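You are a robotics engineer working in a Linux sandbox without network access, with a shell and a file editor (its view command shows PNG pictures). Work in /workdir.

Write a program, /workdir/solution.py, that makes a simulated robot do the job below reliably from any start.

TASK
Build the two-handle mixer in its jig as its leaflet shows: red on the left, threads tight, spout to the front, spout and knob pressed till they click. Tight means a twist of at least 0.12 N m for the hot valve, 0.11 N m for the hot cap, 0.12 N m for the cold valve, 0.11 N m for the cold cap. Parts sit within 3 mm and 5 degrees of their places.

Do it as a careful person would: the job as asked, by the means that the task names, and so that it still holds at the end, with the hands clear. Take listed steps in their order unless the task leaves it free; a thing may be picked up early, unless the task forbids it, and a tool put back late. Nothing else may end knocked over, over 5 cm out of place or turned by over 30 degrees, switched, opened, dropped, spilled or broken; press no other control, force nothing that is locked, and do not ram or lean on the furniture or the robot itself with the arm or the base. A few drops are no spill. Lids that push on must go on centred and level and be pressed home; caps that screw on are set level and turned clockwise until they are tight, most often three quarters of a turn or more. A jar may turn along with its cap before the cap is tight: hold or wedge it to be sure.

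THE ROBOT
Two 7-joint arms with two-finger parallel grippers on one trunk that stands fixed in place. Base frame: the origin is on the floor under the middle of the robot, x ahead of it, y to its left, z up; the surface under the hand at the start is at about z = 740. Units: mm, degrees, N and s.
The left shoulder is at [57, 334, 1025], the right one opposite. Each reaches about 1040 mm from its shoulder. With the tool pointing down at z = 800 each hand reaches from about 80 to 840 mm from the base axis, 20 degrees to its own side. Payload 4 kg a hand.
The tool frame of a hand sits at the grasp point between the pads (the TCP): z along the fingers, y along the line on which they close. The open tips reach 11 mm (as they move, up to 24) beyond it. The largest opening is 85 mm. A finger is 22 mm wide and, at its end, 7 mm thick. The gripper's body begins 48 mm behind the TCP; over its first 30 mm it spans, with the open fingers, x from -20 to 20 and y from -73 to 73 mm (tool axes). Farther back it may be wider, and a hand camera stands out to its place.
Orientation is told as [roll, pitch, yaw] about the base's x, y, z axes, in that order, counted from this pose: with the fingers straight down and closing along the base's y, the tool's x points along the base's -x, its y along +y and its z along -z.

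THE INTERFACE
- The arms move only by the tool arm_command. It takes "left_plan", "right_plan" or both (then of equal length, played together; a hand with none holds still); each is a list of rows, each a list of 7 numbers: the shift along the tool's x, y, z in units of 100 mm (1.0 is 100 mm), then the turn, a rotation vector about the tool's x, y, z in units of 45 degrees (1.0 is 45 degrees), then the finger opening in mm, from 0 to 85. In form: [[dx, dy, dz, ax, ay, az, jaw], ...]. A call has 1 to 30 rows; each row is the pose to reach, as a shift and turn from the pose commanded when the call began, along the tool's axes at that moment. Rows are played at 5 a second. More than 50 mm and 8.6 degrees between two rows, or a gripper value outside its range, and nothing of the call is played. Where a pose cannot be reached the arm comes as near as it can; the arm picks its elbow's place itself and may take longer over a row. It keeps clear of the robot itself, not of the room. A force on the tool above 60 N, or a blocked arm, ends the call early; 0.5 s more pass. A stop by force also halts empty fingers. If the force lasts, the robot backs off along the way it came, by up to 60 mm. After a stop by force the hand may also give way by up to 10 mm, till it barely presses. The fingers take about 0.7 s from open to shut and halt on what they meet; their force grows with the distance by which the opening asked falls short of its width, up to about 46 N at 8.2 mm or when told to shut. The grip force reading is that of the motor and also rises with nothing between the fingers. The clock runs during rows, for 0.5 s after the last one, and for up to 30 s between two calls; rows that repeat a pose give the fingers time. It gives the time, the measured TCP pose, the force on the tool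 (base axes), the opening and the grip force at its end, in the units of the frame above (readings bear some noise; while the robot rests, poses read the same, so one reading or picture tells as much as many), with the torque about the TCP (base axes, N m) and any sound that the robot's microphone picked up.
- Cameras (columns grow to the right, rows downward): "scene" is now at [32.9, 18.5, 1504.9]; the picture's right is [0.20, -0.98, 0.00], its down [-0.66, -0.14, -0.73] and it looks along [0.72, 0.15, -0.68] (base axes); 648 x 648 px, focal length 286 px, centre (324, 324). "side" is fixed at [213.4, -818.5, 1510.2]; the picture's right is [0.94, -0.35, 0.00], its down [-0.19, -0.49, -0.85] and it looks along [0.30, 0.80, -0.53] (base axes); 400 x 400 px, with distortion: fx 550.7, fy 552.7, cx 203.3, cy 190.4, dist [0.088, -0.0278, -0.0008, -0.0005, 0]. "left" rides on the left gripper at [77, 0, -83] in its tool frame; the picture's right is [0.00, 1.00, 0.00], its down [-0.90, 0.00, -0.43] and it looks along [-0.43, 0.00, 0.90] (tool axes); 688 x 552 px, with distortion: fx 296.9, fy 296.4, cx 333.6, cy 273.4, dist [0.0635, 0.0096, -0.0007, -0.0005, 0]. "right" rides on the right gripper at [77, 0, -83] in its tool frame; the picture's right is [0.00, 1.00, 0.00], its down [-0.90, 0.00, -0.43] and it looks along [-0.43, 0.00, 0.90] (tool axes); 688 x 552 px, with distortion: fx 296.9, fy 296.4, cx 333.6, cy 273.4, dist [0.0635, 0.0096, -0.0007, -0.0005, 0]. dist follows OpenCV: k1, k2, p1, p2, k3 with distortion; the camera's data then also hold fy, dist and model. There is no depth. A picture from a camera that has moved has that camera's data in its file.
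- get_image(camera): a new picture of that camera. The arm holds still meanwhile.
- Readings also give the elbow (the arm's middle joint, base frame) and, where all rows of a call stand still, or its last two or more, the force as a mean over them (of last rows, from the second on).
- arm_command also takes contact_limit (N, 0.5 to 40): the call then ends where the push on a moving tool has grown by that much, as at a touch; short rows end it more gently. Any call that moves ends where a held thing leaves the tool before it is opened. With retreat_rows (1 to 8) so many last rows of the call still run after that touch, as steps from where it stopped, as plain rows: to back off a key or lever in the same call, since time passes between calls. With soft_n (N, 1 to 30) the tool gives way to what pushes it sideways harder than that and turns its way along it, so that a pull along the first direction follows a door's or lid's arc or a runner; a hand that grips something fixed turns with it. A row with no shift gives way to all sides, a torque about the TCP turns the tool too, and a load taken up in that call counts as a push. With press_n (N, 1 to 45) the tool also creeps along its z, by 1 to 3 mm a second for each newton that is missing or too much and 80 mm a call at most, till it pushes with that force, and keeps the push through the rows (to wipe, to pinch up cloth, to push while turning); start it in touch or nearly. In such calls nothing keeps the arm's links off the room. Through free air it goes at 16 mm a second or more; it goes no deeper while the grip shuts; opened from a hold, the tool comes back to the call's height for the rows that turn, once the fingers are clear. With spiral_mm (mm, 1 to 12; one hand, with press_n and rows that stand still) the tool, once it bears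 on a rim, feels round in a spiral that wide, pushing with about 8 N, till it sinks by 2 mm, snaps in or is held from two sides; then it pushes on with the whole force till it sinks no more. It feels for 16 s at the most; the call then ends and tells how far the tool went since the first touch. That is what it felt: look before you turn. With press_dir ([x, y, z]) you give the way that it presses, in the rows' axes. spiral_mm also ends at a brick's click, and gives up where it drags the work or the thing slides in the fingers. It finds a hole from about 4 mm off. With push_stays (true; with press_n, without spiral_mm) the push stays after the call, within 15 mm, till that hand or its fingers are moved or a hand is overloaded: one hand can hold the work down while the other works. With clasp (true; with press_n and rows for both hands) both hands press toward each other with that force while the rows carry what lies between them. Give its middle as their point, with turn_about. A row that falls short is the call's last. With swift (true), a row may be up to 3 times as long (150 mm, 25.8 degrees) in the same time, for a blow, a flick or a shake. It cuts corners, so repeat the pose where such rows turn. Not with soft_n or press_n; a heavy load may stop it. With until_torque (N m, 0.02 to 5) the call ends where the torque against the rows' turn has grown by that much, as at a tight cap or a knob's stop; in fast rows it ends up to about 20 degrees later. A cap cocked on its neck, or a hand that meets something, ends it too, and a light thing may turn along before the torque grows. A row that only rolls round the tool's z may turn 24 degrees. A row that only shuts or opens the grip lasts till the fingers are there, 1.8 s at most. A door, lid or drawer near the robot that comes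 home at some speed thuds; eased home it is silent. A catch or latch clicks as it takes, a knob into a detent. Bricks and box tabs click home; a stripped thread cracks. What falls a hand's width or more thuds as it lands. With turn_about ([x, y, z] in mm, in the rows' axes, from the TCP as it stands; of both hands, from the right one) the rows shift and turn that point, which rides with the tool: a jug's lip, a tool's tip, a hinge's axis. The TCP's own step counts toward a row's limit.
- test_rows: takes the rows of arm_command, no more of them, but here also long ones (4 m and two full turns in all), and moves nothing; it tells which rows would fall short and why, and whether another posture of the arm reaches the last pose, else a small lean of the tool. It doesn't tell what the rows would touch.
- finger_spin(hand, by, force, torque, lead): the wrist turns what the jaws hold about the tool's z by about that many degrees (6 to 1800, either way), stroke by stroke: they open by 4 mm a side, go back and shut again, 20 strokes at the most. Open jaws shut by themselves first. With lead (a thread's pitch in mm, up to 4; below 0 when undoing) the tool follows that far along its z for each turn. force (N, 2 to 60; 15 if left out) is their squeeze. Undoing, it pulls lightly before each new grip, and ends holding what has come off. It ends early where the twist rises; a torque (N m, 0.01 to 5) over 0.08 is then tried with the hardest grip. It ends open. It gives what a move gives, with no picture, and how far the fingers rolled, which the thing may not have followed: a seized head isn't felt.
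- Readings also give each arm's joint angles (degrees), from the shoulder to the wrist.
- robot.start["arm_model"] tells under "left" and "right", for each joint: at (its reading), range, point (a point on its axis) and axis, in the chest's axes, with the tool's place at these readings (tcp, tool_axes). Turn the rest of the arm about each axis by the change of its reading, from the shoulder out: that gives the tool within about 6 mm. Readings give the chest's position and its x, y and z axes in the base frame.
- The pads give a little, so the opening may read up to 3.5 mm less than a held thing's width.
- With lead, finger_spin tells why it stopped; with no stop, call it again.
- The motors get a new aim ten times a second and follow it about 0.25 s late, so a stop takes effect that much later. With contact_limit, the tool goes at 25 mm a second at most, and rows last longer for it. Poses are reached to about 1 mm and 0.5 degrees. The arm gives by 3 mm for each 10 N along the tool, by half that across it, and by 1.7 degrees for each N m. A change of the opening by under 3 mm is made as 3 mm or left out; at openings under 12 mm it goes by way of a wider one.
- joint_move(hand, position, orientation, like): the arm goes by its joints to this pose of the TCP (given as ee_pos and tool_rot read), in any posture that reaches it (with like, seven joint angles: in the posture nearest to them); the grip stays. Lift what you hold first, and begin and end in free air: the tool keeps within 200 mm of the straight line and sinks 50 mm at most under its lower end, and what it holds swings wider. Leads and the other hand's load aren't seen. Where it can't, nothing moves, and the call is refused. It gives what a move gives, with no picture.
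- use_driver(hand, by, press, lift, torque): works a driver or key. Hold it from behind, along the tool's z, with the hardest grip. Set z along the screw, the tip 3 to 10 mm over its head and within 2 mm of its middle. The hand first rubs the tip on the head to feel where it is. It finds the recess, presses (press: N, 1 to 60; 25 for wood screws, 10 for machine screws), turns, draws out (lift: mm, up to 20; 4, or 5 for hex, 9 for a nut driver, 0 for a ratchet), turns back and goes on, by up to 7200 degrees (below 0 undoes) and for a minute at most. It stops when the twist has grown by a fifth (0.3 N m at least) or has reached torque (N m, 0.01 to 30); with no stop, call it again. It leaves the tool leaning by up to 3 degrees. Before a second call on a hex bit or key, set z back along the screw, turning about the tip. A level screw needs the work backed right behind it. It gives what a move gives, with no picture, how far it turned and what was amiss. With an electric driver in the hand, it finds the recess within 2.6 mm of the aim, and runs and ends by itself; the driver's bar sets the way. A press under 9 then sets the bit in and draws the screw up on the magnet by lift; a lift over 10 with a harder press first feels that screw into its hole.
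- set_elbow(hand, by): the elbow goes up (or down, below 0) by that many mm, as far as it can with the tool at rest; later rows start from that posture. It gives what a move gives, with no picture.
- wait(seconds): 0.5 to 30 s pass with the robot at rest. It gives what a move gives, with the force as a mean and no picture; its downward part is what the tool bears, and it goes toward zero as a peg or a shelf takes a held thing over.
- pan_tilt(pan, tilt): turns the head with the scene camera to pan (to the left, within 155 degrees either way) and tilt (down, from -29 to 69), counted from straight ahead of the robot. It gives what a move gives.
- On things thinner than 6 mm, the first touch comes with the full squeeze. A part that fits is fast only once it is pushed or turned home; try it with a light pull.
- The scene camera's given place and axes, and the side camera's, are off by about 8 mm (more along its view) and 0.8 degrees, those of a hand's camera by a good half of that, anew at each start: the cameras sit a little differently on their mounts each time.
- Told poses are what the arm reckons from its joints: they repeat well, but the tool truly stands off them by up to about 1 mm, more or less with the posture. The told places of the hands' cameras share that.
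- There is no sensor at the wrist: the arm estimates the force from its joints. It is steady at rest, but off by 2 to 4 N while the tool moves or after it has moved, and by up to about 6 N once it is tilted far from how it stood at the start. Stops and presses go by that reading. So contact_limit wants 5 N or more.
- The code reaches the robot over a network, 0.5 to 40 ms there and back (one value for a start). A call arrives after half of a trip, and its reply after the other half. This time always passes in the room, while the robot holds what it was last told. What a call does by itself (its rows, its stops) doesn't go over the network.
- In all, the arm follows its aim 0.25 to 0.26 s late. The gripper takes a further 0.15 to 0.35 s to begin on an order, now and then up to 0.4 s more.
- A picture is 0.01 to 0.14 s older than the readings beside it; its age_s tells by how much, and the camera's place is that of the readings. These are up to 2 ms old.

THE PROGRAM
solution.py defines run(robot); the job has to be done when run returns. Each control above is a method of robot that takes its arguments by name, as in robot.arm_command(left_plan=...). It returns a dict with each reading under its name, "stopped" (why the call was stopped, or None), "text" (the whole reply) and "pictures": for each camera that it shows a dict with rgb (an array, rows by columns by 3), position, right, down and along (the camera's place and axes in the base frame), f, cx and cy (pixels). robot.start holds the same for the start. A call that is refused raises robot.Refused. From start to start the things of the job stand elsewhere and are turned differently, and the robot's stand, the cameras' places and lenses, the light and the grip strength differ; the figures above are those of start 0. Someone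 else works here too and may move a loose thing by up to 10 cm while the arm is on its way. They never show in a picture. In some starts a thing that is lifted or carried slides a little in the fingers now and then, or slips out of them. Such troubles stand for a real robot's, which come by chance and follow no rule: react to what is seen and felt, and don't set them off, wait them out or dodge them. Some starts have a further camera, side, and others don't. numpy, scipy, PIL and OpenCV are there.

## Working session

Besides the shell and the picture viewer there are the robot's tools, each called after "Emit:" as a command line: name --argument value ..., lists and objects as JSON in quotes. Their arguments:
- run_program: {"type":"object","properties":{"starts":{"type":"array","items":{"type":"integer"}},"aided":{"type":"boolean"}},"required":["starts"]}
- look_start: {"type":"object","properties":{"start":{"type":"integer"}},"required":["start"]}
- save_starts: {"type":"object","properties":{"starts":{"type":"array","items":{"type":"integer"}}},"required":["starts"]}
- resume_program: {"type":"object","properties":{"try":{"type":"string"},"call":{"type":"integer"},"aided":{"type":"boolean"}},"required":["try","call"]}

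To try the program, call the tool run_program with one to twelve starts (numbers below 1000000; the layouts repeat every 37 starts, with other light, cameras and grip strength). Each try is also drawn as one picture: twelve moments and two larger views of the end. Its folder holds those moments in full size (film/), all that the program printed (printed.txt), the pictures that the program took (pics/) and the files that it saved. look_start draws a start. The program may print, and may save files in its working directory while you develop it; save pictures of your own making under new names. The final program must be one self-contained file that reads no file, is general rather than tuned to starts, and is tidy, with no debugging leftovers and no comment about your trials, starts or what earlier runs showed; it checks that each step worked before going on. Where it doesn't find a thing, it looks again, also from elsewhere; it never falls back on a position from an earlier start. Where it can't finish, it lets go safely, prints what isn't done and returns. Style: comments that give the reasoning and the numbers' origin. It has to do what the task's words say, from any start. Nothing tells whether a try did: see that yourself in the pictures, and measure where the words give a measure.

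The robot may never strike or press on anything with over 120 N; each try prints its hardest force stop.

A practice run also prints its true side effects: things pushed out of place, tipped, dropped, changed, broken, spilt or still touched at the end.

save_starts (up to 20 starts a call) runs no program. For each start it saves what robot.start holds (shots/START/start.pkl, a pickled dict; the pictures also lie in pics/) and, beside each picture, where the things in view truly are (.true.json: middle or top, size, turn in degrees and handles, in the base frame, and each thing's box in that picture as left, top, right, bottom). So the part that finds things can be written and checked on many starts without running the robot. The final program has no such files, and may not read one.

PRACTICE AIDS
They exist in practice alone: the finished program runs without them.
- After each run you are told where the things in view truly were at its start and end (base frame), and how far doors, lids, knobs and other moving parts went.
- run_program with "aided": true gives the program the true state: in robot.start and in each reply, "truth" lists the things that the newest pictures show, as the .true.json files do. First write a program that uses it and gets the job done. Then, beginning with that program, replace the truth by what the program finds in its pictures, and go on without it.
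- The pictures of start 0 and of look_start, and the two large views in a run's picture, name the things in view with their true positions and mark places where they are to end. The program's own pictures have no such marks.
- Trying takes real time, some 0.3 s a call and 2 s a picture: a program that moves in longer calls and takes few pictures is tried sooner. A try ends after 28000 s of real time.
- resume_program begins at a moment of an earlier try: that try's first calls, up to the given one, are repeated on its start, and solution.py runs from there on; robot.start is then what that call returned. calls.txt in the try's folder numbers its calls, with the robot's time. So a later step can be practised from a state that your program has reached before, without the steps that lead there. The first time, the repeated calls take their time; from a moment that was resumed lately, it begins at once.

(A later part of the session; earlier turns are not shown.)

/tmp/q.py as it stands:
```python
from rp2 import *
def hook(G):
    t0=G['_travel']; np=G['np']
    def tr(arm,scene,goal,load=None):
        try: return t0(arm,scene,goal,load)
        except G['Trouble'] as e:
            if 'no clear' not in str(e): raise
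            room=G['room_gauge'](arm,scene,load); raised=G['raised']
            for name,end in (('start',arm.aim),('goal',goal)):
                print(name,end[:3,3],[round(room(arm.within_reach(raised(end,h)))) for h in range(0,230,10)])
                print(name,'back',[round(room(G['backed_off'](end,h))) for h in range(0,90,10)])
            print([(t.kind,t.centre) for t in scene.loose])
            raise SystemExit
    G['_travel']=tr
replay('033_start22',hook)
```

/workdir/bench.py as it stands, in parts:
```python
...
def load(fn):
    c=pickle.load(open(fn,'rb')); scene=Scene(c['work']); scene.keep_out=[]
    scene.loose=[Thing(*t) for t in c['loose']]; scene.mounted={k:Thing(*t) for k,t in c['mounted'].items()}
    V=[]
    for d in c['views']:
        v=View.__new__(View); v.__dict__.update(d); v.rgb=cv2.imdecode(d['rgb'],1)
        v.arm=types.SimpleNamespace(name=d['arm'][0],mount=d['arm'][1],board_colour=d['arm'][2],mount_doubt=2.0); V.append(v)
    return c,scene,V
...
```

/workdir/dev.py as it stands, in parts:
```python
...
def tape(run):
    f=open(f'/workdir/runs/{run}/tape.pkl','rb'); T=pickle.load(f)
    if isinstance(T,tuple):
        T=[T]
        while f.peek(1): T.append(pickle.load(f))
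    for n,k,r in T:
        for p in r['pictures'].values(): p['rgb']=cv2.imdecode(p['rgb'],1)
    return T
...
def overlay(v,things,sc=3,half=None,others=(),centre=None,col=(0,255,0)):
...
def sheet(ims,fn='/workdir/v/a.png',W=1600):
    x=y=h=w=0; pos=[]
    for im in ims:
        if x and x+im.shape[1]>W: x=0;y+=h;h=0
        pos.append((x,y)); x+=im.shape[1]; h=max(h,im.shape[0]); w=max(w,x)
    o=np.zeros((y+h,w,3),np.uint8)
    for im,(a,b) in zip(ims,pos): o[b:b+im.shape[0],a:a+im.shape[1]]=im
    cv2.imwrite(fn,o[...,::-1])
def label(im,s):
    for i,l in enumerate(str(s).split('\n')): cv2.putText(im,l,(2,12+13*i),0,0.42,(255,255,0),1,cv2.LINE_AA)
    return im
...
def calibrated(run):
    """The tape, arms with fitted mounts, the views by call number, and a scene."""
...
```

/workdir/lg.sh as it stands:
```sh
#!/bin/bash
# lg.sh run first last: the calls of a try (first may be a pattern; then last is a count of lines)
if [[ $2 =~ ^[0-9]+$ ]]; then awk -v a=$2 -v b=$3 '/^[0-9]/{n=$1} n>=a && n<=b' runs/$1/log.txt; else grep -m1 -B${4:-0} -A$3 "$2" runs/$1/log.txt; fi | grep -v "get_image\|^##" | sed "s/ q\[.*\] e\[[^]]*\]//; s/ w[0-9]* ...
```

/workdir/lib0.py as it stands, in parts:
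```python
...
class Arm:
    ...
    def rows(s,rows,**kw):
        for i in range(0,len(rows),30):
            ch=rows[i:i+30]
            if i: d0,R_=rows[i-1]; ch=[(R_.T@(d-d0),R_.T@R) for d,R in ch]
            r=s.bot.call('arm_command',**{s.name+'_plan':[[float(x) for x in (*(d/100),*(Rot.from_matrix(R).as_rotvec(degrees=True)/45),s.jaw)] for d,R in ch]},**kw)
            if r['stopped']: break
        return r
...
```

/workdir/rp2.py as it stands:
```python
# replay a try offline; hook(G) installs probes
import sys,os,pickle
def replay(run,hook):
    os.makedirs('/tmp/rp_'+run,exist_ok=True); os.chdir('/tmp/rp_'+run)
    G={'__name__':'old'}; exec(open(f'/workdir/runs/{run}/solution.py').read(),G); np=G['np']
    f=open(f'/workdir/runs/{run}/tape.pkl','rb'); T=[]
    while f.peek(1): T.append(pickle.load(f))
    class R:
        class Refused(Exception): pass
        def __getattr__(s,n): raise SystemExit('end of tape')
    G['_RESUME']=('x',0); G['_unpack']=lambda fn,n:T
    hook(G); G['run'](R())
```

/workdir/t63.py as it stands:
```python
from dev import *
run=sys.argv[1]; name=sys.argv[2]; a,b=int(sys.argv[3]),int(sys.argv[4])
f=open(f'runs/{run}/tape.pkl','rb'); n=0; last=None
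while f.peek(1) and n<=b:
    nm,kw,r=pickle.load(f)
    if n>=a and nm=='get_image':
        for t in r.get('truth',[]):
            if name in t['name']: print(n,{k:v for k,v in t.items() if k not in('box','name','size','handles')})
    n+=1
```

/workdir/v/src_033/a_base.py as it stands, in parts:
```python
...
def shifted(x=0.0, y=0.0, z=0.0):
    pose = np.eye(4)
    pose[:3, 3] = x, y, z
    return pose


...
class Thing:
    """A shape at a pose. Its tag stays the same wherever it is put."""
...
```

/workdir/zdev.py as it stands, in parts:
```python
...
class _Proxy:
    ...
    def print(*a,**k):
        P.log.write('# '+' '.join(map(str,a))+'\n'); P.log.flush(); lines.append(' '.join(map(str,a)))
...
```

```bash
cd /workdir && cat src/b_vision.py
```

```text
# ------------------------------------------------------------------------------------------
# Vision. Chrome mirrors whatever is near, so things are known by their edges: a shape is laid
# over several pictures at once, and colour only tells the painted parts from each other.
# ------------------------------------------------------------------------------------------
DIRECTIONS = 8     # edge directions that the search tells apart
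SEARCH_STEP = 2.0  # and the places


def screened(points, eye, things):
    """Which of the points the things hide from the eye."""
    hidden = np.zeros(len(points), bool)
    if len(points):
        rays = unit(eye - points)
        for thing in things:
            aside = np.linalg.norm(np.cross(thing.centre - points, rays), axis=1)
            if aside.min() < thing.shape.radius:
                local = inv(thing.pose)
                hidden |= thing.shape.hides(apply(local, points + 1.5 * rays), apply(local, eye))
    return hidden


class View:
    """A picture from a hand's camera, or from the head's if no arm is given."""

    def __init__(self, picture, arm=None):
        self.arm = arm
        self.tool, self.opening = (arm.pose, arm.gap) if arm else (None, None)
        self.rgb = np.ascontiguousarray(picture["rgb"])
        self.size = np.array(self.rgb.shape[1::-1])
        self.focal = np.array([picture["f"], picture.get("fy", picture["f"])])
        self.middle = np.array([picture["cx"], picture["cy"]]) - 0.5  # told from a pixel's corner
        self.distortion = picture.get("dist", np.zeros(5))
        self.told = shifted(*picture["position"])
        self.told[:3, :3] = np.stack([picture[axis] for axis in ("right", "down", "along")], 1)

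    @property
    def camera(self):
        return self.told @ self.arm.mount if self.arm else self.told

    def pixels(self, points):
        """Where points given in the camera's frame show."""
        k1, k2, p1, p2, _ = self.distortion
        depth = np.maximum(points[..., 2], 1.0)
        x, y = np.clip(points[..., 0] / depth, -3, 3), np.clip(points[..., 1] / depth, -3, 3)
        r2 = x * x + y * y
        grow = 1 + k1 * r2 + k2 * r2 * r2
        return self.middle + self.focal * np.stack(
            [x * grow + 2 * p1 * x * y + p2 * (r2 + 2 * x * x),
             y * grow + 2 * p2 * x * y + p1 * (r2 + 2 * y * y)], -1)

    def project(self, points):
        return self.pixels(apply(inv(self.camera), points))

    def shows(self, points, margin=None):
        """Which points lie in the picture and not behind the hand."""
        uv = self.project(points)
        border = 6 + (margin or 0)
        inside = ((uv > border) & (uv < self.size - 1 - border)).all(-1)
        to_tool = inv(self.tool)
        eye = apply(to_tool, self.camera[:3, 3])
        rays = apply(to_tool, points) - eye + 1e-9
        margin = self.arm.mount_doubt if margin is None else margin
        for low, high in both_halves(hand_boxes(self.opening)[:5]):
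            ends = np.stack([(low - margin - eye) / rays, (high + margin - eye) / rays])
            enter, leave = ends.min(0).max(-1), ends.max(0).min(-1)
            inside &= ~((enter < leave) & (enter < 1) & (leave > 0))
        return inside

    @cached_property
    def image(self):
        """The square root evens out the contrast between shadow and light."""
        roots = cv2.GaussianBlur(np.sqrt(self.rgb.astype(np.float32) + 4), (0, 0), 0.8)
        return (1024 * roots).astype(np.int16)

    def gradient(self):
        """Size and direction of the colour gradient."""
        smooth = cv2.GaussianBlur(self.image.astype(np.float32), (0, 0), 0.6)
        gx, gy = (cv2.Sobel(smooth, -1, *order) / 8 for order in ((1, 0), (0, 1)))
        xx, yy, xy = (np.einsum("ijk,ijk->ij", a, b) for a, b in ((gx, gx), (gy, gy), (gx, gy)))
        size = np.sqrt((xx + yy + np.hypot(xx - yy, 2 * xy)) / 2)
        return size, np.arctan2(2 * xy, xx - yy) / 2

    @cached_property
    def grain(self):
        """Most of a picture is bare board or table, so the median gradient is its noise."""
        return max(float(np.median(self.gradient()[0][:self.size[1] // 2])), 38.0)

    @cached_property
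    def edges(self):
        """Thin edges, from 0 (grain, soft shadows) to 255 (sharp and clear)."""
        size, direction = self.gradient()
        u, v = np.meshgrid(*(np.arange(n, dtype=np.float32) for n in self.size))
        du, dv = np.cos(direction), np.sin(direction)
        beside = {k: cv2.remap(size, u + k * du, v + k * dv, cv2.INTER_LINEAR)
                  for k in (-3, -1, 1, 3)}
        height = (size - np.minimum(beside[-3], beside[3])) / self.grain
        crest = (size >= beside[-1]) & (size > beside[1])
        return (255 * crest * np.clip((height - 1.5) / 3, 0, 1)).astype(np.uint8)

    @cached_property
    def edge_maps(self):
        """For each direction, how near an edge of about that direction is, from 0 to 255.
        The slack is what SEARCH_STEP makes in pixels on the table."""
        slack = SEARCH_STEP * 0.8 * self.focal[0] / (self.camera[2, 3] - TABLE_TOP)
        slack = np.clip(slack, 1.5, 3.5)
        reach = np.arange(-int(2 * slack), int(2 * slack) + 1)
        maps, direction = [], self.gradient()[1]
        for k in range(DIRECTIONS):
            agree = np.cos(direction - k * np.pi / DIRECTIONS) ** 2
            found = (self.edges * np.clip((agree - 0.72) / 0.2, 0, 1)).astype(np.uint8)
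            for axis in (0, 1):
                fading = [cv2.convertScaleAbs(found, alpha=np.exp(-0.5 * (d / slack) ** 2))
                          for d in reach]
                found = np.max([np.roll(image, d, axis) for image, d in zip(fading, reach)], 0)
            maps.append(found)
        return np.array(maps)

    @cached_property
    def paints(self):
        """For each pixel, one bit for each material whose colour it has. Colours are logarithms
        of red and blue over green, less the board's, which takes out the light's and the camera's
        cast. So measured, the table and the knob lie at (0.1, -0.2), wood at (0.3, -0.5), brass
        at (0.35, -1.2), red at (1.3, -0.3) and blue at (-0.5, 0.5); the limits lie between."""
        r, g, b = cv2.split(np.log((cv2.GaussianBlur(self.rgb, (0, 0), 0.8) + np.float32(3))
                                   / (self.arm.board_colour + 3).astype(np.float32)))
        x, y = r - g, b - g
        red = x + 0.45 * y > 0.25
        blue = (y > 0.2) | ((y > 0.03) & (y + 0.6 * x > 0.09))
        grey = ~red & ~blue & (y > -0.36)
        # A cap's white letter is a thin stroke in which even the weakest channel is bright.
        weakest = np.log(self.rgb.min(2) + np.float32(10))
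        stroke = cv2.morphologyEx(weakest, cv2.MORPH_TOPHAT, np.ones((11, 11))) > 0.5
        letter = ndimage.maximum_filter(stroke, 9)
        maps = {HOLE: ~letter, LETTER: letter, CHROME: grey, RED: red, BLUE: blue,
                BRASS: ~red & (y < -0.55), WOOD: ~red & (y < -0.3) & (y > -0.8),
                WHITE: grey & (y < -0.07) & (g > -0.45)}
        return sum(found.astype(np.uint8) << material for material, found in maps.items())

    def strangeness(self, known, points):
        """How many edges that the known things don't account for lie round each point: their
        length in a square of 30 mm, in units of its side."""
        edges = self.edges.copy()
        for thing in known:
            cloud = apply(inv(self.camera) @ thing.pose, thing.shape.cloud)
            uv = self.pixels(cloud[cloud[:, 2] > 30]).astype(np.int32)
            for u, v in uv[((uv > -5) & (uv < self.size + 5)).all(1)].tolist():
                cv2.circle(edges, (u, v), 4, 0, -1)
        total = cv2.integral(edges) / 255
        half = 15 * self.focal[0] / np.linalg.norm(points - self.camera[:3, 3], axis=1)[:, None]
        (u0, v0), (u1, v1) = (np.clip(self.project(points) + d, 0, self.size).astype(int).T
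                              for d in (-half, half))
        return (total[v1, u1] - total[v0, u1] - total[v1, u0] + total[v0, u0]) / (2 * half[:, 0])

    def sample(self, image, uv):
        u, v = np.clip(np.round(uv), 0, self.size - 1).astype(int).T
        return image[v.T, u.T]

    def hidden(self, points, others):
        return ~self.shows(points) | screened(points, self.camera[:3, 3], others)

    def outline(self, thing, others=()):
        """The thing's visible edge points (in its own frame), their pixels, the edges' normals
        in the picture, and their lengths in pixels."""
        shape = thing.shape
        drawn = shape.outline(apply(inv(thing.pose), self.camera[:3, 3]))
        drawn = drawn[~self.hidden(apply(thing.pose, shape.edge_points[drawn]), others)]
        points = shape.edge_points[drawn]
        to_camera = inv(self.camera) @ thing.pose
        uv = self.pixels(apply(to_camera, points))
        step = 2 * (self.pixels(apply(to_camera, points + shape.edge_steps[drawn] / 2)) - uv)
        return points, uv, unit(step[:, ::-1] * [-1, 1]), np.linalg.norm(step, axis=1)

    def nearest_edges(self, uv, normals, reach):
        """For each pixel the offset along its normal to the likeliest edge within reach, and
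        how clear (0 to 1) that edge is."""
        offsets = np.arange(-reach - 3, reach + 3.01, 0.5)
        lines = uv[:, None] + offsets[:, None] * normals[:, None]
        along = (normals[:, ::-1] * [-1, 1])[:, None]
        rows = [cv2.remap(self.image, (lines + k * along).astype(np.float32), None,
                          cv2.INTER_CUBIC, borderMode=cv2.BORDER_REPLICATE).astype(np.float32)
                for k in (-1.5, 0, 1.5)]
        profile = sum(rows) / 3
        slope = np.linalg.norm(profile[:, 2:] - profile[:, :-2], axis=2)
        sideways = np.linalg.norm(rows[2] - rows[0], axis=2)[:, 5:-5] / 3
        left, mid, right = slope[:, 3:-5], slope[:, 4:-4], slope[:, 5:-3]
        height = (mid - np.minimum(slope[:, :-8], slope[:, 8:])) / self.grain
        clear = (np.clip((height - 1.0) / 3, 0, 1) * (mid >= left) * (mid > right)
                 * np.clip(2 - 3.5 * sideways / (mid + 1e-6), 0, 1))
        offsets = offsets[5:-5] + 0.25 * (left - right) / np.minimum(left - 2 * mid + right, -1e-6)
        pick = np.argmax(clear * mid ** 0.3 * np.exp(-np.minimum((offsets / reach) ** 2, 9)), 1)
        index = np.arange(len(uv))
        return offsets[index, pick], clear[index, pick]


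def solve(things, views, to_camera, x, spread, reaches, update, others):
    """Edge fit of parameters x, which are expected within the spread of 0. The things are given
    in one frame, which to_camera(x, view) takes to a camera's and update(x) to the base's.
    Each round looks for edges within a shorter reach."""
    spread = np.asarray(spread, float)
    for reach in reaches:
        pairs, frame = [], update(x)
        for thing, view in itertools.product(things, views):
            placed = thing.at(frame @ thing.pose)
            points, uv, normals, length = view.outline(
                placed, [other for other in others if other.tag is not thing.tag])
            if len(points):
                offset, clear = view.nearest_edges(uv, normals, reach)
                pairs.append((view, apply(thing.pose, points), uv + offset[:, None] * normals,
                              normals, clear * np.minimum(length, 5) / 5))
        if not pairs:
            break

        def misses(x):
            return np.concatenate([
                ((view.pixels(apply(to_camera(x, view), points)) - edge) * normals).sum(1)
                for view, points, edge, normals, _ in pairs])

        trust = np.concatenate([pair[-1] for pair in pairs])
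        miss = misses(x)
        slopes = np.stack([(misses(x + 0.01 * e) - miss) / 0.01 for e in np.eye(len(x))], 1)
        step = np.zeros(len(x))
        for _ in range(6):  # reweighted least squares: stray edges lose their say
            weight = trust / (1 + ((miss + slopes @ step) / (0.3 * reach)) ** 2)
            step = -np.linalg.solve(slopes.T * weight @ slopes + np.diag(spread ** -2),
                                    slopes.T @ (weight * miss) + x / spread ** 2)
        x = x + step
    update(x)
    return x


def refine(thing, views, others=(), spread=(5, 5, 5, 10, 10, 10), reaches=(4, 3, 2, 1.5, 1.5),
           axes=np.eye(4)):
    """The thing moved to where it fits the pictures best. spread is how far it may be off,
    along and about the given axes through its centre."""
    pivot = axes.copy()
    pivot[:3, 3] = thing.centre
    rest = inv(pivot) @ thing.pose
    to_view = {view: inv(view.camera) for view in views}

    def pose(x):
        return pivot @ shifted(*x[:3]) @ turned(x[3:]) @ rest

    x = solve([thing.at(np.eye(4))], views, lambda x, view: to_view[view] @ pose(x), np.zeros(6),
              spread, reaches, pose, others)
    return thing.at(pose(x))


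def agreement(thing, views, others=()):
    """The share of the thing's visible outline that has an edge under it."""
    others = [other for other in others if other.tag is not thing.tag]
    found = total = 0.0
    for view in views:
        points, uv, normals, length = view.outline(thing, others)
        if len(points):
            offset, clear = view.nearest_edges(uv, normals, 2.0)
            found += length @ (clear * np.exp(-np.minimum((offset / 1.3) ** 2, 9)))
            total += length.sum()
    return found / max(total, 40.0)  # under 40 pixels of outline prove little


def likeness(thing, views, others=()):
    """The agreement of the outline, lessened by the share of the surface that is off colour."""
    others = [other for other in others if other.tag is not thing.tag]
    right = []
    for view in views:
        eye = apply(inv(thing.pose), view.camera[:3, 3]) - thing.shape.centre
        _, _, faces, paint = sketch(thing.shape, tuple(np.round(8 * unit(eye))))
        faces = apply(thing.pose, faces)
        seen = ~view.hidden(faces, others)
        u, v = np.round(view.project(faces[seen])).astype(int).T
        right += list(view.paints[v, u] >> paint[seen] & 1)
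    return agreement(thing, views, others) * sum(right) / max(len(right), 4)


@cache
def sketch(shape, direction):
    """A few points of the outline as seen from a direction, the edges' ways there, and a few
    points of the surface with their paint."""
    eye = shape.centre + 250 * unit(np.array(direction))
    drawn = shape.outline(eye)
    facing = (shape.normals * unit(eye - shape.points)).sum(1)
    faces = np.flatnonzero((facing > 0.3) & (shape.paint < PLAIN))
    faces = faces[~shape.hides(shape.points[faces] + 1.2 * shape.normals[faces], eye)]
    length = np.linalg.norm(np.cross(shape.edge_steps[drawn], unit(eye - shape.centre)), axis=1)

    def spread(indices, weights, count):
        total = np.cumsum(weights)
        return indices[np.searchsorted(total, (np.arange(count) + 0.5) / count * total[-1])]

    area, paint = (facing * shape.areas)[faces], shape.paint[faces]
    drawn = spread(drawn, length, 64)
    faces = spread(faces, area / np.bincount(paint, area)[paint], 24)  # each paint counts alike
    return shape.edge_points[drawn], shape.edge_steps[drawn], shape.points[faces], shape.paint[faces]


def slide(shape, poses, views, reach):
    """Slide the shape over the table from each pose, by up to reach either way.
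    Returns each pose's best score and that pose moved to its best place."""
    steps = np.arange(-reach, reach + 0.1, SEARCH_STEP)
    shifts = np.stack(np.meshgrid(steps, steps, [0.0]), -1).reshape(-1, 3)
    centre = apply(poses[0], shape.centre)
    edge_score = paint_score = 0.0
    for view in views:
        width, area = view.size[0], view.size.prod()
        to_camera = inv(view.camera) @ poses
        eyes = np.round(8 * unit(inv(to_camera)[:, :3, 3] - shape.centre))
        points, ways, faces, paint = map(np.array, zip(*(sketch(shape, tuple(eye)) for eye in eyes)))
        uv, ahead, face_uv = (
            view.pixels(local @ to_camera[:, :3, :3].transpose(0, 2, 1) + to_camera[:, None, :3, 3])
            for local in (points, points + ways / 2, faces))
        way = ahead - uv
        sector = np.round(np.arctan2(way[..., 0], -way[..., 1]) / np.pi * DIRECTIONS) % DIRECTIONS
        moves = (np.round(view.project(centre + shifts) - view.project(centre)) @ (1, width))

        def slid(maps, pixels, layer=0):
            index = (layer * area + np.round(pixels) @ (1, width)).astype(np.int32)
            return maps.take(index[..., None] + moves.astype(np.int32), mode="clip")

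        edge_score += slid(view.edge_maps, uv, sector).mean(1) / 255 / len(views)
        right = slid(view.paints, face_uv) >> paint[..., None].astype(np.uint8) & 1
        paint_score += right.mean(1) / len(views)
    score = edge_score * paint_score ** 2
    best = poses.copy()
    best[:, :3, 3] += shifts[score.argmax(1)]
    return score.max(1), best
```

```bash
cd /workdir && cat > t64.py <<'E'
from dev import *
ims=[]
for run,ns in (('033_start1',(581,591)),('033_start8',(495,504,575,584))):
    T,arms,V,scene=calibrated(run)
    for n in ns:
        v=V[n]; t=[t for t in v.truth if t['name']=='waste rod'][0]
        rod=Thing('rod',shifted(*t['centre'])@shifted(z=-47.5))
        im=overlay(v,[rod],sc=380,half=95)
        ims.append(label(im,n)); ims.append(label(overlay(v,[],sc=380,half=95,centre=rod.centre),n))
sheet(ims,W=1530)
E
python t64.py
```

```text
(no output)
```

View /workdir/v/a.png

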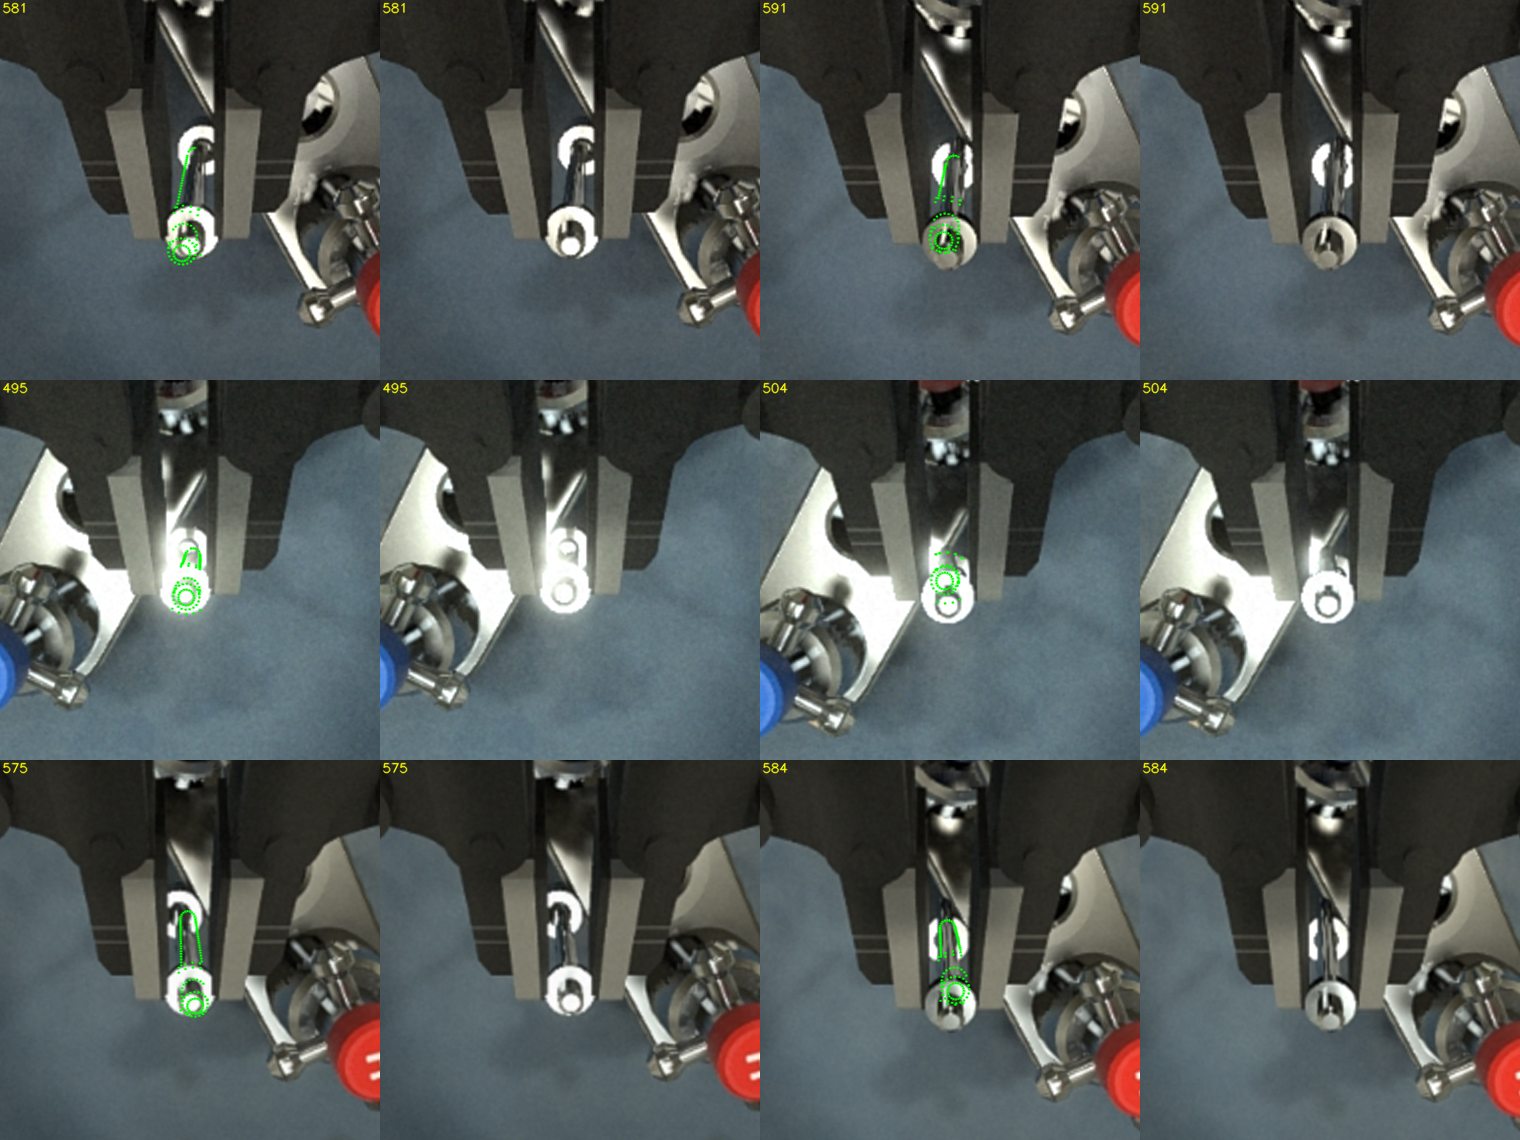

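```bash
cd /workdir; for f in runs/03[013]_start*/log.txt runs/02[89]_start*/log.txt; do awk -v f=$f '/^# plan rod True/{on=1; s=$0} on&&/^# (in hand|lower|spiral)/{s=s" |"$0} on&&/^# (measure rod|rod:)/{print substr(f,6,12), substr(s,13), "|", substr($0,1,32); on=0}' $f; done | sed 's/# //g; s/  */ /g' | cut -c1-200 | grep -v "slipped" | head -50
```

```text
030_start15/ rue right 2.1 [829.8 -99.5 798.7] 1 lean 30 30 | measure rod 1.6 0.57 off [ 0.1
030_start21/ rue right 1.7 [ 782.2 -100.2 799.1] 1 lean 20 20 | measure rod 1.3 0.43 off [ 1.3
030_start3/l rue right 1.6 [780. -99.2 798.7] 1 lean 16 15 | measure rod 0.4 0.38 off [0.1 
030_start5/l rue right 2.1 [829.1 -99.1 799.9] 0 lean 30 30 | measure rod 2.0 0.62 off [1.2 
030_start6/l rue right 1.1 [ 728.9 -201.7 797.1] 2 lean 4 5 | measure rod 1.0 0.42 off [-0.1
031_start0/l rue left 5.7 [614.5 389.3 753.9] 88 lean 48 40 | measure rod 0.1 0.4 off [-1.4 
031_start1/l rue left 10.0 [622.8 -1.5 808.9] 89 lean 76 40 | rod: the rod has been moved
031_start13/ rue right 10.1 [670.3 56.3 809.4] 90 lean 68 50 | rod: the rod isn't between the
031_start14/ rue left 8.2 [667.5 -6. 811.8] 82 lean 71 40 | rod: the rod isn't between the
031_start2/l rue left 1.2 [730.4 0.9 799.1] 0 lean 15 15 | measure rod -0.0 0.52 off [-0.
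031_start8/l rue right 1.2 [ 730.7 -150.2 799.7] 0 lean 10 10 | measure rod 0.1 0.52 off [ 1.1
031_start9/l rue right 9.4 [618.9 -3. 807.5] 84 lean 73 40 | rod: the rod isn't between the
031_start9/l rue left 12.9 [621. -6.8 811.2] 82 lean 69 60 | rod: the rod isn't between the
031_start9/l rue left 11.9 [620. 6.7 808.6] 89 lean 83 40 | rod: the rod isn't between the
031_start9/l rue left 9.8 [620.1 -14.3 807.2] 93 lean 74 40 | rod: the rod isn't between the
033_start1/l rue right 7.7 [ 592. -243.3 753.9] 88 lean 38 50 | measure rod 0.0 0.11 off [0.1 
033_start1/l rue right 11.0 [619.5 1. 809.8] 91 lean 68 50 | rod: the rod isn't between the
033_start1/l rue right 11.7 [622.8 14.2 804.8] 88 lean 66 50 | rod: the rod isn't between the
033_start13/ rue right 2.1 [ 830.8 -100.7 798.9] 1 lean 30 30 | measure rod 0.0 0.4 off [0.1 0
033_start14/ rue left 7.1 [ 725.8 -172.8 753.9] 88 lean 48 40 | measure rod -0.1 0.41 off [1.4
033_start17/ rue left 6.6 [ 709.7 -136.6 753.9] 88 lean 48 40 | measure rod 0.2 0.64 off [ 0.2
033_start22/ rue left 6.4 [ 605.1 -154.1 753.9] 88 lean 48 40 | measure rod 0.1 0.59 off [ 0.4
033_start7/l rue left 6.3 [661.7 -48.2 753.9] 88 lean 48 40 | measure rod 0.0 0.55 off [ 0.4
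033_start8/l rue right 7.3 [539.8 238.4 753.9] 88 lean 38 50 | measure rod 0.0 0.16 off [1.3 
033_start9/l rue right 1.5 [ 779.8 -148.7 799.6] 1 lean 16 15 | measure rod 0.0 0.56 off [ 0.3awk: fatal: cannot open file `runs/02[89]_start*/log.txt' for reading: No such file or directory
```

```bash
cd /workdir; for f in runs/03[013]_start*/log.txt; do awk -v f=$f '/^# plan rod True/{on=1; s=$(NF-1)"/"$NF} on&&/^# +(in hand|lower|spiral)/{s=s" |"$0} on&&/^# (measure rod|rod:)/{if (s ~ /lower/) print substr(f,6,12), s; on=0}' $f; done | sed 's/# //g; s/  */ /g' | cut -c1-170; grep -c "left the tool" runs/033_start*/log.txt | tr '\n' ' '
```

```text
030_start15/ 30/30 | in hand [52. 63.7] 1 [ 5.3 0. -0.3] [-0. -3.2 -0. ] | lower 24.8 | spiral 21.5 [ 0.6 1.9 21.5] | in hand [51.2 51.2] 0 [-0. 0. 0.1] [-0. 0. -0.] | lo
030_start21/ 20/20 | in hand [17.8 20.9] 1 [ 5. -0. -0.1] [ 0. -2.7 0. ] | lower 0.9
030_start3/l 16/15 | in hand [23.6 31.6] 1 [ 5.7 -0. -3.2] [ 0. -3.4 0. ] | lower 0.7
030_start5/l 30/30 | in hand [49.5 59.5] 1 [ 5.7 -0. -3.2] [ 0. -3.5 0. ] | lower 25.9 | spiral 0.1 [1. 3.1 0.1]
030_start6/l 4/5 | in hand [33.8 35.7] 0 [ 0.2 -0. -0.3] [-0. -0.3 -0. ] | lower -1.2
031_start0/l 48/40 | in hand [46.2 52.7] 0 [ 0.4 -0. 0.1] [ 0. -0.5 0. ] | lower 1.1
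031_start2/l 15/15 | in hand [26.3 25.7] 0 [-0. 0. -0.] [0. 0.1 0. ] | lower 0.9
031_start8/l 10/10 | in hand [33. 33.2] 0 [ 0.6 0. -0.5] [-0. -0.7 0. ] | lower 1.3
033_start1/l 38/50 | in hand [22.4 44.6] 1 [-4.8 -0. -4.8] [0. 2.7 0. ] | lower 23.5 | spiral 20.6 [ 1.3 0.4 20.6] | in hand [40.8 41.1] 0 [1.1 0. 0.5] [ 0. -1.4 0. ] | l
033_start13/ 30/30 | in hand [37.3 41.6] 0 [ 0.3 -0. 0.1] [ 0. -0.3 0. ] | lower -0.7
033_start14/ 48/40 | in hand [55.9 58.2] 0 [-0.8 0. -0.2] [-0. 1. 0.] | lower 1.6
033_start17/ 48/40 | in hand [77.1 71.4] 0 [-0.6 -0. 0.1] [ 0. 0.7 -0. ] | lower 1.4
033_start22/ 48/40 | in hand [47.2 65.6] 1 [-4.1 -0. 1.6] [ 0. 2. -0.] | lower 0.9
033_start7/l 48/40 | in hand [39.8 37.8] 0 [-0.5 0. -0.1] [-0. 0.6 0. ] | lower 2.0
033_start8/l 48/40 | in hand [37.7 54.3] 1 [-5. 0. 1.3] [-0. 3.1 -0. ] | lower 24.2 | spiral 21.1 [ 0.1 -1. 21.1] | in hand [68.4 51.2] 0 [0.7 0. 0.4] [-0. -0.9 -0. ] | l
033_start8/l 38/50 | in hand [52.2 61.7] 1 [-5.1 0. -1.6] [-0. 3.2 -0. ] | lower 22.1 | spiral 18.7 [ 0.3 2.6 18.7] | in hand [28.6 34.5] 1 [-4. 0. -1.4] [-0. 1.7 -0. ] |
033_start9/l 16/15 | in hand [26.9 30.9] 0 [ 0.2 0. -0.3] [-0. -0.3 0. ] | lower 1.3
runs/033_start1/log.txt:2 runs/033_start11/log.txt:0 runs/033_start13/log.txt:1 runs/033_start14/log.txt:1 runs/033_start17/log.txt:0 runs/033_start22/log.txt:1 runs/033_start7/log.txt:0 runs/033_start8/log.txt:3 runs/033_start9/log.txt:3 
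```

```bash
cd /workdir && for r in 030_start15 030_start21 030_start3 030_start5 030_start6 031_start0 031_start2 031_start8 033_start13 033_start14 033_start17 033_start22 033_start7 033_start9; do n=$(awk '/^[0-9]/{n=$1} /^# plan rod True/{on=1} on&&/^# +in hand/{k=n; on=0} END{print k}' runs/$r/log.txt); echo "$r $(python t63.py $r 'waste rod' $n $n | sed "s/'yaw.*'tilt'/tilt/; s/, 'foot.*//") $(awk '/^# plan rod True/{on=1} on&&/^# measure rod/{print $(NF-1),$NF; exit}' runs/$r/log.txt)"; done; ./lg.sh 030_start21 "plan rod True" 22
```

```text
030_start15 692 {'centre': [736.0, 49.0, 869.0], tilt: 1 [701.1 49.8]
030_start21 555 {'centre': [684.0, 48.0, 869.0], tilt: 1 [651.2 50.3]
030_start3 457 {'centre': [684.0, 50.0, 870.0], tilt: 1 [650.5 50.5]
030_start5 521 {'centre': [735.0, 49.0, 868.0], tilt: 1 50. ]
030_start6 491 {'centre': [633.0, -49.0, 871.0], tilt: 1 [599.2 -52.1]
031_start0 473 {'centre': [684.0, 150.0, 869.0], tilt: 2 [650.5 149.9]
031_start2 473 {'centre': [634.0, 150.0, 868.0], tilt: 1 [600.3 150.5]
031_start8 397 {'centre': [634.0, 0.0, 868.0], tilt: 0 [600.1 -0.2]
033_start13 518 {'centre': [734.0, 50.0, 871.0], tilt: 0 [699.6 49.2]
033_start14 541 {'centre': [734.0, 0.0, 867.0], tilt: 1 1. ]
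033_start17 501 {'centre': [733.0, 49.0, 869.0], tilt: 1 [700.7 50.8]
033_start22 492 {'centre': [686.0, 49.0, 871.0], tilt: 1 50. ]
033_start7 406 {'centre': [735.0, 151.0, 869.0], tilt: 1 [700.7 149.7]
033_start9 444 {'centre': [685.0, 0.0, 869.0], tilt: 0 [648.9 0.2]
# plan rod True right 1.7 [ 782.2 -100.2 799.1] 1 lean 20 20
548 R c12 [766.6,-111.2,889.3] [0.2,19.6,-139.3] F[0.5,1.2,0.0] T0.13 g20.1 
# before 0.19 [-0.1 0. 0.1]
550 R c1 [772.0,-107.9,872.3] [0.4,19.6,-139.1] F[0.7,0.8,0.4] T-0.03 g20.1 
551 R c3 feel [776.8,-103.6,850.8] [0.4,19.5,-139.1] F[1.3,0.8,1.5] T-0.07 g20.1 
552 R c1 [777.0,-103.8,851.7] [0.4,19.5,-139.1] F[1.4,1.3,1.8] T-0.07 g9.9 
553 R c3 [777.1,-102.9,886.2] [0.4,19.5,-139.1] F[1.6,0.6,-0.7] T-0.1 g9.9 
554 R c7 [683.8,42.1,922.7] [-0.2,19.9,-110.1] F[1.3,0.5,0.0] T0.03 g9.9 
# in hand [17.8 20.9] 1 [ 5. -0. -0.1] [ 0. -2.7 0. ]
556 R c1 [683.2,42.3,919.0] [-0.3,20.0,-110.2] F[0.5,0.6,0.4] T0.07 g9.9 
557 R c4 feel [683.8,42.1,890.3] [-0.2,20.2,-110.2] F[0.4,-1.1,4.0] T-0.02 g9.9 
# lower 0.9
558 R c1 [683.8,42.4,887.3] [-0.2,20.2,-110.2] F[1.5,0.2,0.5] T-0.08 g34.0 
559 R c3 [679.1,28.9,925.9] [-0.2,20.2,-110.2] F[1.3,1.4,0.6] T-0.11 g34.0 
560 R c15 [340.2,-429.0,989.1] [0.4,0.3,-179.8] F[1.0,0.6,0.6] T0.1 g34.0 
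561 L c18 [653.0,32.5,920.6] [-16.7,-19.1,68.6] F[-0.2,1.6,0.3] T-0.14 g85.3 
563 L c14 [666.1,59.5,925.9] [0.0,15.0,155.6] F[0.3,0.7,-0.9] T0.08 g85.3 
# measure rod 1.3 0.43 off [ 1.3 -1. ] yaw 0.3 [651.2 50.3]
565 L c13 [341.4,429.8,990.2] [0.0,0.0,179.8] F[-0.1,1.3,0.3] T-0.01 g85.3 
```

```bash
cd /workdir && for f in runs/03[013]_start*/log.txt; do awk -v f=$f '/^# plan .* True/{p=$3" "$4" "$(NF-1)"/"$NF} /^# +in hand/{h=$0} /^# +lower/{if(h!=""){print substr(f,6,12), p, h, $0}; h=""}' $f; done | sed 's/# //g; s/  */ /g; s/ True//; s/\[ /[/g' > /tmp/inhand.txt; wc -l /tmp/inhand.txt; grep -v " rod " /tmp/inhand.txt | grep "\] 1 \[" | cut -c1-130; echo; echo "lower > 5:"; grep -v " rod " /tmp/inhand.txt | awk '$NF>4' | cut -c1-130
```

```text
274 /tmp/inhand.txt
030_start15/ cold handle 2/15 in hand [12.4 14.8] 1 [1.6 0. -2.6] [-0. -2.9 -0. ] lower 31.7
030_start15/ cold cap 54/40 in hand [17.3 22.3] 1 [1.1 -0. -0.7] [0. -3.2 -0. ] lower 6.8
030_start15/ cold cap 54/40 in hand [22. 26.4] 1 [1.1 0. -0.8] [0. -2.9 -0. ] lower 6.8
030_start17/ cold valve 10/10 in hand [19.5 22.5] 1 [0.1 0. -2.2] [0. -0.2 -0. ] lower 1.1
030_start21/ spout 40/40 in hand [52.9 68. ] 1 [-0. 0. -3.8] [-0. 0.2 -0.3] lower -0.8
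030_start3/l hot handle 15/15 in hand [28.2 37.5] 1 [1.5 0. 1.6] [0. -2.1 -0. ] lower 9.3
030_start32/ knob 50/40 in hand [55.2 67.5] 1 [-0.9 -0. 1.6] [0. 1.9 0. ] lower 0.6
031_start0/l spout 33/60 in hand [23. 32.2] 1 [6.8 0. -3.7] [0. -3.5 0.6] lower 1.1
031_start1/l hot valve 51/40 in hand [38.2 47.2] 1 [-0.2 -0. -6.4] [-0. 0.5 0. ] lower -0.5
031_start2/l spout 44/50 in hand [26.8 52.4] 1 [-0.2 0. -2.2] [0. 0.2 -0.1] lower -1.3
031_start7/l hot shroud 5/5 in hand [61.8 71.6] 1 [-1.2 -0.1 -0.6] [0. 0.6 0. ] lower 0.6
033_start14/ hot cap 40/50 in hand [45.4 64.4] 1 [0.9 -0. -3.6] [0. -1.7 -0. ] lower -0.9
033_start14/ spout 20/90 in hand [26.3 51. ] 1 [-3.1 -0. -2.2] [0. 2.5 0.1] lower 24.5
033_start7/l cold handle 15/15 in hand [27.9 35.4] 1 [1.5 0. 1.9] [0. -1.9 -0. ] lower 9.6

lower > 5:
030_start15/ cold valve 10/10 in hand [52.3 52.3] 0 [-0. 0.2 -1. ] [-0. 0. -0.] lower 4.7
030_start15/ hot handle 15/15 in hand [32.7 34.9] 0 [-0.1 0. 2.6] [-0. 0.8 0. ] lower 9.9
030_start15/ cold handle 2/15 in hand [12.4 14.8] 1 [1.6 0. -2.6] [-0. -2.9 -0. ] lower 31.7
030_start15/ cold handle 2/15 in hand [24.3 24.3] 0 [0. 0. -0.2] [0. -0.2 -0. ] lower 21.7
030_start15/ cold handle 10/10 in hand [29.2 29.9] 0 [0. 0. 0.8] [0. 0.1 -0. ] lower 8.1
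030_start15/ hot cap 5/5 in hand [64.4 65. ] 0 [-0. 0.1 -1.1] [-0. 0.1 0. ] lower 4.5
030_start15/ cold cap 54/40 in hand [17.3 22.3] 1 [1.1 -0. -0.7] [0. -3.2 -0. ] lower 6.8
030_start15/ cold cap 54/40 in hand [22. 26.4] 1 [1.1 0. -0.8] [0. -2.9 -0. ] lower 6.8
030_start15/ knob 20/20 in hand [35.8 38. ] 0 [-0. 0. -0.9] [-0. 0. 0.] lower 6.9
030_start21/ cold shroud 15/15 in hand [52.6 52.6] 0 [0.4 -0. -0.2] [0. -1.3 0. ] lower 4.1
030_start21/ cold handle 5/5 in hand [49.5 49.5] 0 [-0.3 -0. 0.8] [0. 1.7 -0. ] lower 5.2
030_start21/ cold handle 5/5 in hand [44.8 44.8] 0 [-0.1 -0.1 0.8] [0. 0.5 -0. ] lower 18.9
030_start21/ cold cap 5/5 in hand [60.9 62.7] 0 [-0. -0. -1.2] [-0. -0.1 0. ] lower 5.0
030_start3/l hot handle 15/15 in hand [28.2 37.5] 1 [1.5 0. 1.6] [0. -2.1 -0. ] lower 9.3
030_start3/l cold handle 10/10 in hand [37.5 37.5] 0 [-0.1 0.1 1.4] [0. 0.6 -0. ] lower 9.9
030_start32/ cold cap 10/10 in hand [54.7 53.9] 0 [-0.1 0. -1. ] [-0. 0.2 -0. ] lower 5.7
030_start5/l cold valve 10/80 in hand [71.8 70.8] 0 [0.1 -0. -1.3] [-0. -0.1 -0. ] lower 6.5
030_start5/l cold handle 10/10 in hand [39.4 39.4] 0 [-0.1 -0.1 1.6] [0. 0.9 0. ] lower 7.5
030_start5/l hot cap 26/10 in hand [69.3 69.3] 0 [-0.1 -0. 0.5] [0. 0.5 -0. ] lower 5.7
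030_start5/l cold cap 10/10 in hand [49.5 50.5] 0 [-0.1 -0.1 -1.3] [0. 0.2 -0. ] lower 6.5
030_start6/l hot valve 15/80 in hand [43.9 43.9] 0 [-0.5 -0.1 -0. ] [0. 0.8 -0. ] lower 6.1
030_start6/l cold handle 0/0 in hand [41. 41.] 0 [-0.1 0.1 0.9] [-0. 0.6 -0. ] lower 5.3
030_start6/l knob 5/5 in hand [44.4 44.4] 0 [-0. 0. -0.4] [-0. 0.1 -0. ] lower 4.9
031_start0/l cold handle 5/5 in hand [56.7 56.7] 0 [-0.3 -0.1 1.1] [0. 1.9 -0. ] lower 18.6
031_start1/l cold handle 15/15 in hand [25.1 28.2] 0 [0.1 -0. 1.2] [0. -0.4 -0. ] lower 8.4
031_start1/l cold cap 0/0 in hand [70. 70.] 0 [-0.1 -0.1 -0.6] [0. 0.4 -0. ] lower 4.7
031_start13/ cold valve 10/10 in hand [45.7 45.7] 0 [0.1 0.1 -0.1] [-0. -0.2 -0. ] lower 4.8
031_start13/ hot handle 5/5 in hand [38.1 38.1] 0 [-0.1 -0.1 0.3] [0. 0.4 0. ] lower 8.0
031_start13/ cold cap 10/10 in hand [62.8 63. ] 0 [-0.1 0. -1. ] [-0. 0.7 0. ] lower 4.9
031_start2/l cold cap 0/0 in hand [63.1 60.3] 0 [-0.1 -0. -1.1] [0. 0.4 -0. ] lower 5.1
031_start7/l cold handle 15/15 in hand [41.4 43.4] 0 [-0.1 -0. 2.4] [0. 1.1 -0. ] lower 7.3
031_start8/l cold cap 5/5 in hand [54.4 54.4] 0 [0. 0. 0.1] [-0. -0.1 -0. ] lower 4.3
033_start13/ hot valve 50/40 in hand [39.2 39.2] 0 [0.1 -0.1 0.2] [-0. -0.2 -0. ] lower 5.7
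033_start13/ cold handle 10/10 in hand [24.5 23.2] 0 [-0. 0. 1.3] [-0. 0.2 0. ] lower 9.8
033_start14/ knob 9/80 in hand [79.7 77.7] 0 [-0. 0. -1.4] [-0. 0.2 0. ] lower 5.9
033_start14/ spout 20/90 in hand [26.3 51. ] 1 [-3.1 -0. -2.2] [0. 2.5 0.1] lower 24.5
033_start17/ cold handle 10/10 in hand [32.7 33. ] 0 [-0.1 -0. 2.1] [0. 0.8 0. ] lower 7.3
033_start17/ spout 20/90 in hand [32.3 36. ] 0 [-0.4 0. 0.1] [-0. 0.3 -0.1] lower 19.6
033_start22/ cold shroud 5/5 in hand [62. 69.6] 0 [0. 0.1 -4.2] [-0. -0.2 -0. ] lower 5.3
033_start22/ cold handle 10/10 in hand [27.3 27.3] 0 [-0. -0. 0.7] [0. 0.2 -0. ] lower 17.1
033_start22/ hot cap 0/0 in hand [70.5 70.4] 0 [-0.1 0. -1.9] [0. 0.2 -0. ] lower 4.6
033_start7/l cold handle 15/15 in hand [27.9 35.4] 1 [1.5 0. 1.9] [0. -1.9 -0. ] lower 9.6
033_start7/l cold cap 20/20 in hand [66.4 66.4] 0 [-0. -0. 0.] [0. 0.1 -0. ] lower 4.1
033_start8/l cold cap 0/0 in hand [54.6 52.8] 0 [-0.1 0.1 -1.4] [-0. 0.6 0. ] lower 5.2
033_start9/l cold handle 0/0 in hand [39.7 39.7] 0 [0. 0. 0.8] [0. 0. -0.] lower 11.7
033_start9/l cold cap 0/0 in hand [67.5 67.5] 0 [-0.1 0. -0.8] [-0. 0.5 0. ] lower 4.5
```

```bash
cd /workdir && cat > t65.py <<'E'
import pickle,re,glob,collections,numpy as np
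NAMES={'shroud':'bell shroud','handle':'cross handle','ring':'spout ring','rod':'waste rod','knob':'rod knob','spout':'swan spout'}
out=collections.defaultdict(list)
for d in sorted(glob.glob('runs/03[013]_start*')):
    ev={}; n=0; cur=None
    for l in open(d+'/log.txt'):
        if l[0].isdigit(): n=int(l.split()[0])
        m=re.match(r'# plan (.*) True .* (\d+) lean (\d+) (\d+)',l)
        if m: cur=m.groups(); k=0
        if l.startswith('#   in hand') and cur:
            v=[float(x) for x in re.findall(r'-?\d+\.?\d*',l)]
            ev[n]=(cur,k,v); k+=1
    f=open(d+'/tape.pkl','rb'); n=0
    while f.peek(1):
        nm,kw,r=pickle.load(f)
        if n in ev and 'truth' in r:
            (name,t0,l0,l1),k,v=ev[n]; kind=name if name in('hot valve','cold valve','hot cap','cold cap') else name.split()[-1]
            T=[t for t in r['truth'] if t['name']==NAMES.get(kind,kind)]
            if T and k==0:
                t=max(T,key=lambda t:t['centre'][2]); applied=v[int(v[2])]>40
                out[kind.split()[-1]].append((t['tilt'],abs(v[7])*applied))
        n+=1
for k,a in out.items():
    a=np.array(a); print(k,len(a),'true tilt:',dict(sorted(collections.Counter(a[:,0].astype(int).tolist()).items())),'| fitted swing by true tilt:',{int(t):np.round(np.percentile(a[a[:,0]==t,1],[50,90]),1).tolist() for t in np.unique(a[:,0])})
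E
python t65.py
```

```text
valve 54 true tilt: {0: 35, 1: 14, 2: 5} | fitted swing by true tilt: {0: [0.3, 0.7], 1: [0.2, 0.6], 2: [0.6, 1.0]}
shroud 51 true tilt: {0: 40, 1: 10, 2: 1} | fitted swing by true tilt: {0: [0.2, 0.6], 1: [0.4, 1.3], 2: [0.1, 0.1]}
handle 58 true tilt: {0: 23, 2: 8, 3: 5, 4: 4, 5: 3, 6: 4, 7: 2, 8: 2, 10: 2, 165: 1, 173: 2, 177: 1, 180: 1} | fitted swing by true tilt: {0: [0.1, 0.4], 2: [1.4, 1.8], 3: [1.6, 1.7], 4: [0.2, 0.6], 5: [1.2, 1.6], 6: [0.0, 0.8], 7: [0.0, 0.0], 8: [0.0, 0.0], 10: [0.0, 0.0], 165: [0.0, 0.0], 173: [0.0, 0.0], 177: [0.0, 0.0], 180: [0.1, 0.1]}
cap 48 true tilt: {0: 31, 1: 13, 2: 3, 176: 1} | fitted swing by true tilt: {0: [0.4, 0.9], 1: [0.4, 1.0], 2: [0.6, 1.1], 176: [0.0, 0.0]}
knob 15 true tilt: {0: 5, 1: 8, 3: 2} | fitted swing by true tilt: {0: [0.0, 0.3], 1: [0.3, 0.9], 3: [0.7, 0.9]}
ring 13 true tilt: {0: 11, 1: 2} | fitted swing by true tilt: {0: [0.7, 1.1], 1: [0.5, 0.7]}
rod 17 true tilt: {0: 4, 1: 12, 2: 1} | fitted swing by true tilt: {0: [0.0, 1.9], 1: [0.8, 3.2], 2: [0.5, 0.5]}
spout 10 true tilt: {0: 1, 1: 8, 2: 1} | fitted swing by true tilt: {0: [0.6, 0.6], 1: [0.2, 0.9], 2: [0.0, 0.0]}
```

```bash
cd /workdir && cat >> t65.py <<'E'
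E
sed -e "s/out\[kind.split()\[-1\]\].append((t\['tilt'\],abs(v\[7\])\*applied))/(kind=='handle' and rows.append((int(l1),min(t['tilt'],180-t['tilt']),int(l0),d[5:])))/; s/^out=.*/out={}; rows=[]/" t65.py > /tmp/q.py; cat >> /tmp/q.py <<'E'
by=collections.defaultdict(list)
for l1,t,l0,d in rows: by[l1].append(t)
for k in sorted(by): print(k,sorted(by[k]))
E
python /tmp/q.py; grep -h "handle" /tmp/inhand.txt | awk '{split($4,a,"/"); L[a[2]]=L[a[2]]" "$NF} END{for(k in L) print k":",L[k]}' | sort -n
```

```text
0 [0, 0, 0, 0, 0, 0, 0, 0, 0, 0, 0, 0, 0, 0, 0, 0, 0, 0, 0, 0, 0, 0, 0, 0, 4, 10]
5 [2, 2, 2, 2, 2, 2, 2, 3, 3, 3, 3, 4, 4, 5]
10 [2, 3, 3, 4, 5, 6, 6, 7, 7, 8, 10]
15 [5, 6, 6, 7, 7, 8, 15]
0:  0.8 0.8 0.5 0.3 5.3 1.0 1.0 0.5 0.1 0.1 0.9 0.6 0.1 0.8 0.3 3.7 0.6 1.4 0.8 -0.2 0.2 0.7 0.5 0.7 0.6 11.7
5:  1.4 1.0 5.2 3.9 18.9 -0.1 1.0 18.6 8.0 1.0 2.0 2.0 1.8 0.0
10:  8.1 3.8 1.7 9.9 7.5 1.2 0.4 9.8 7.3 -0.0 17.1
15:  9.9 31.7 21.7 9.3 3.0 8.4 7.3 9.6
```

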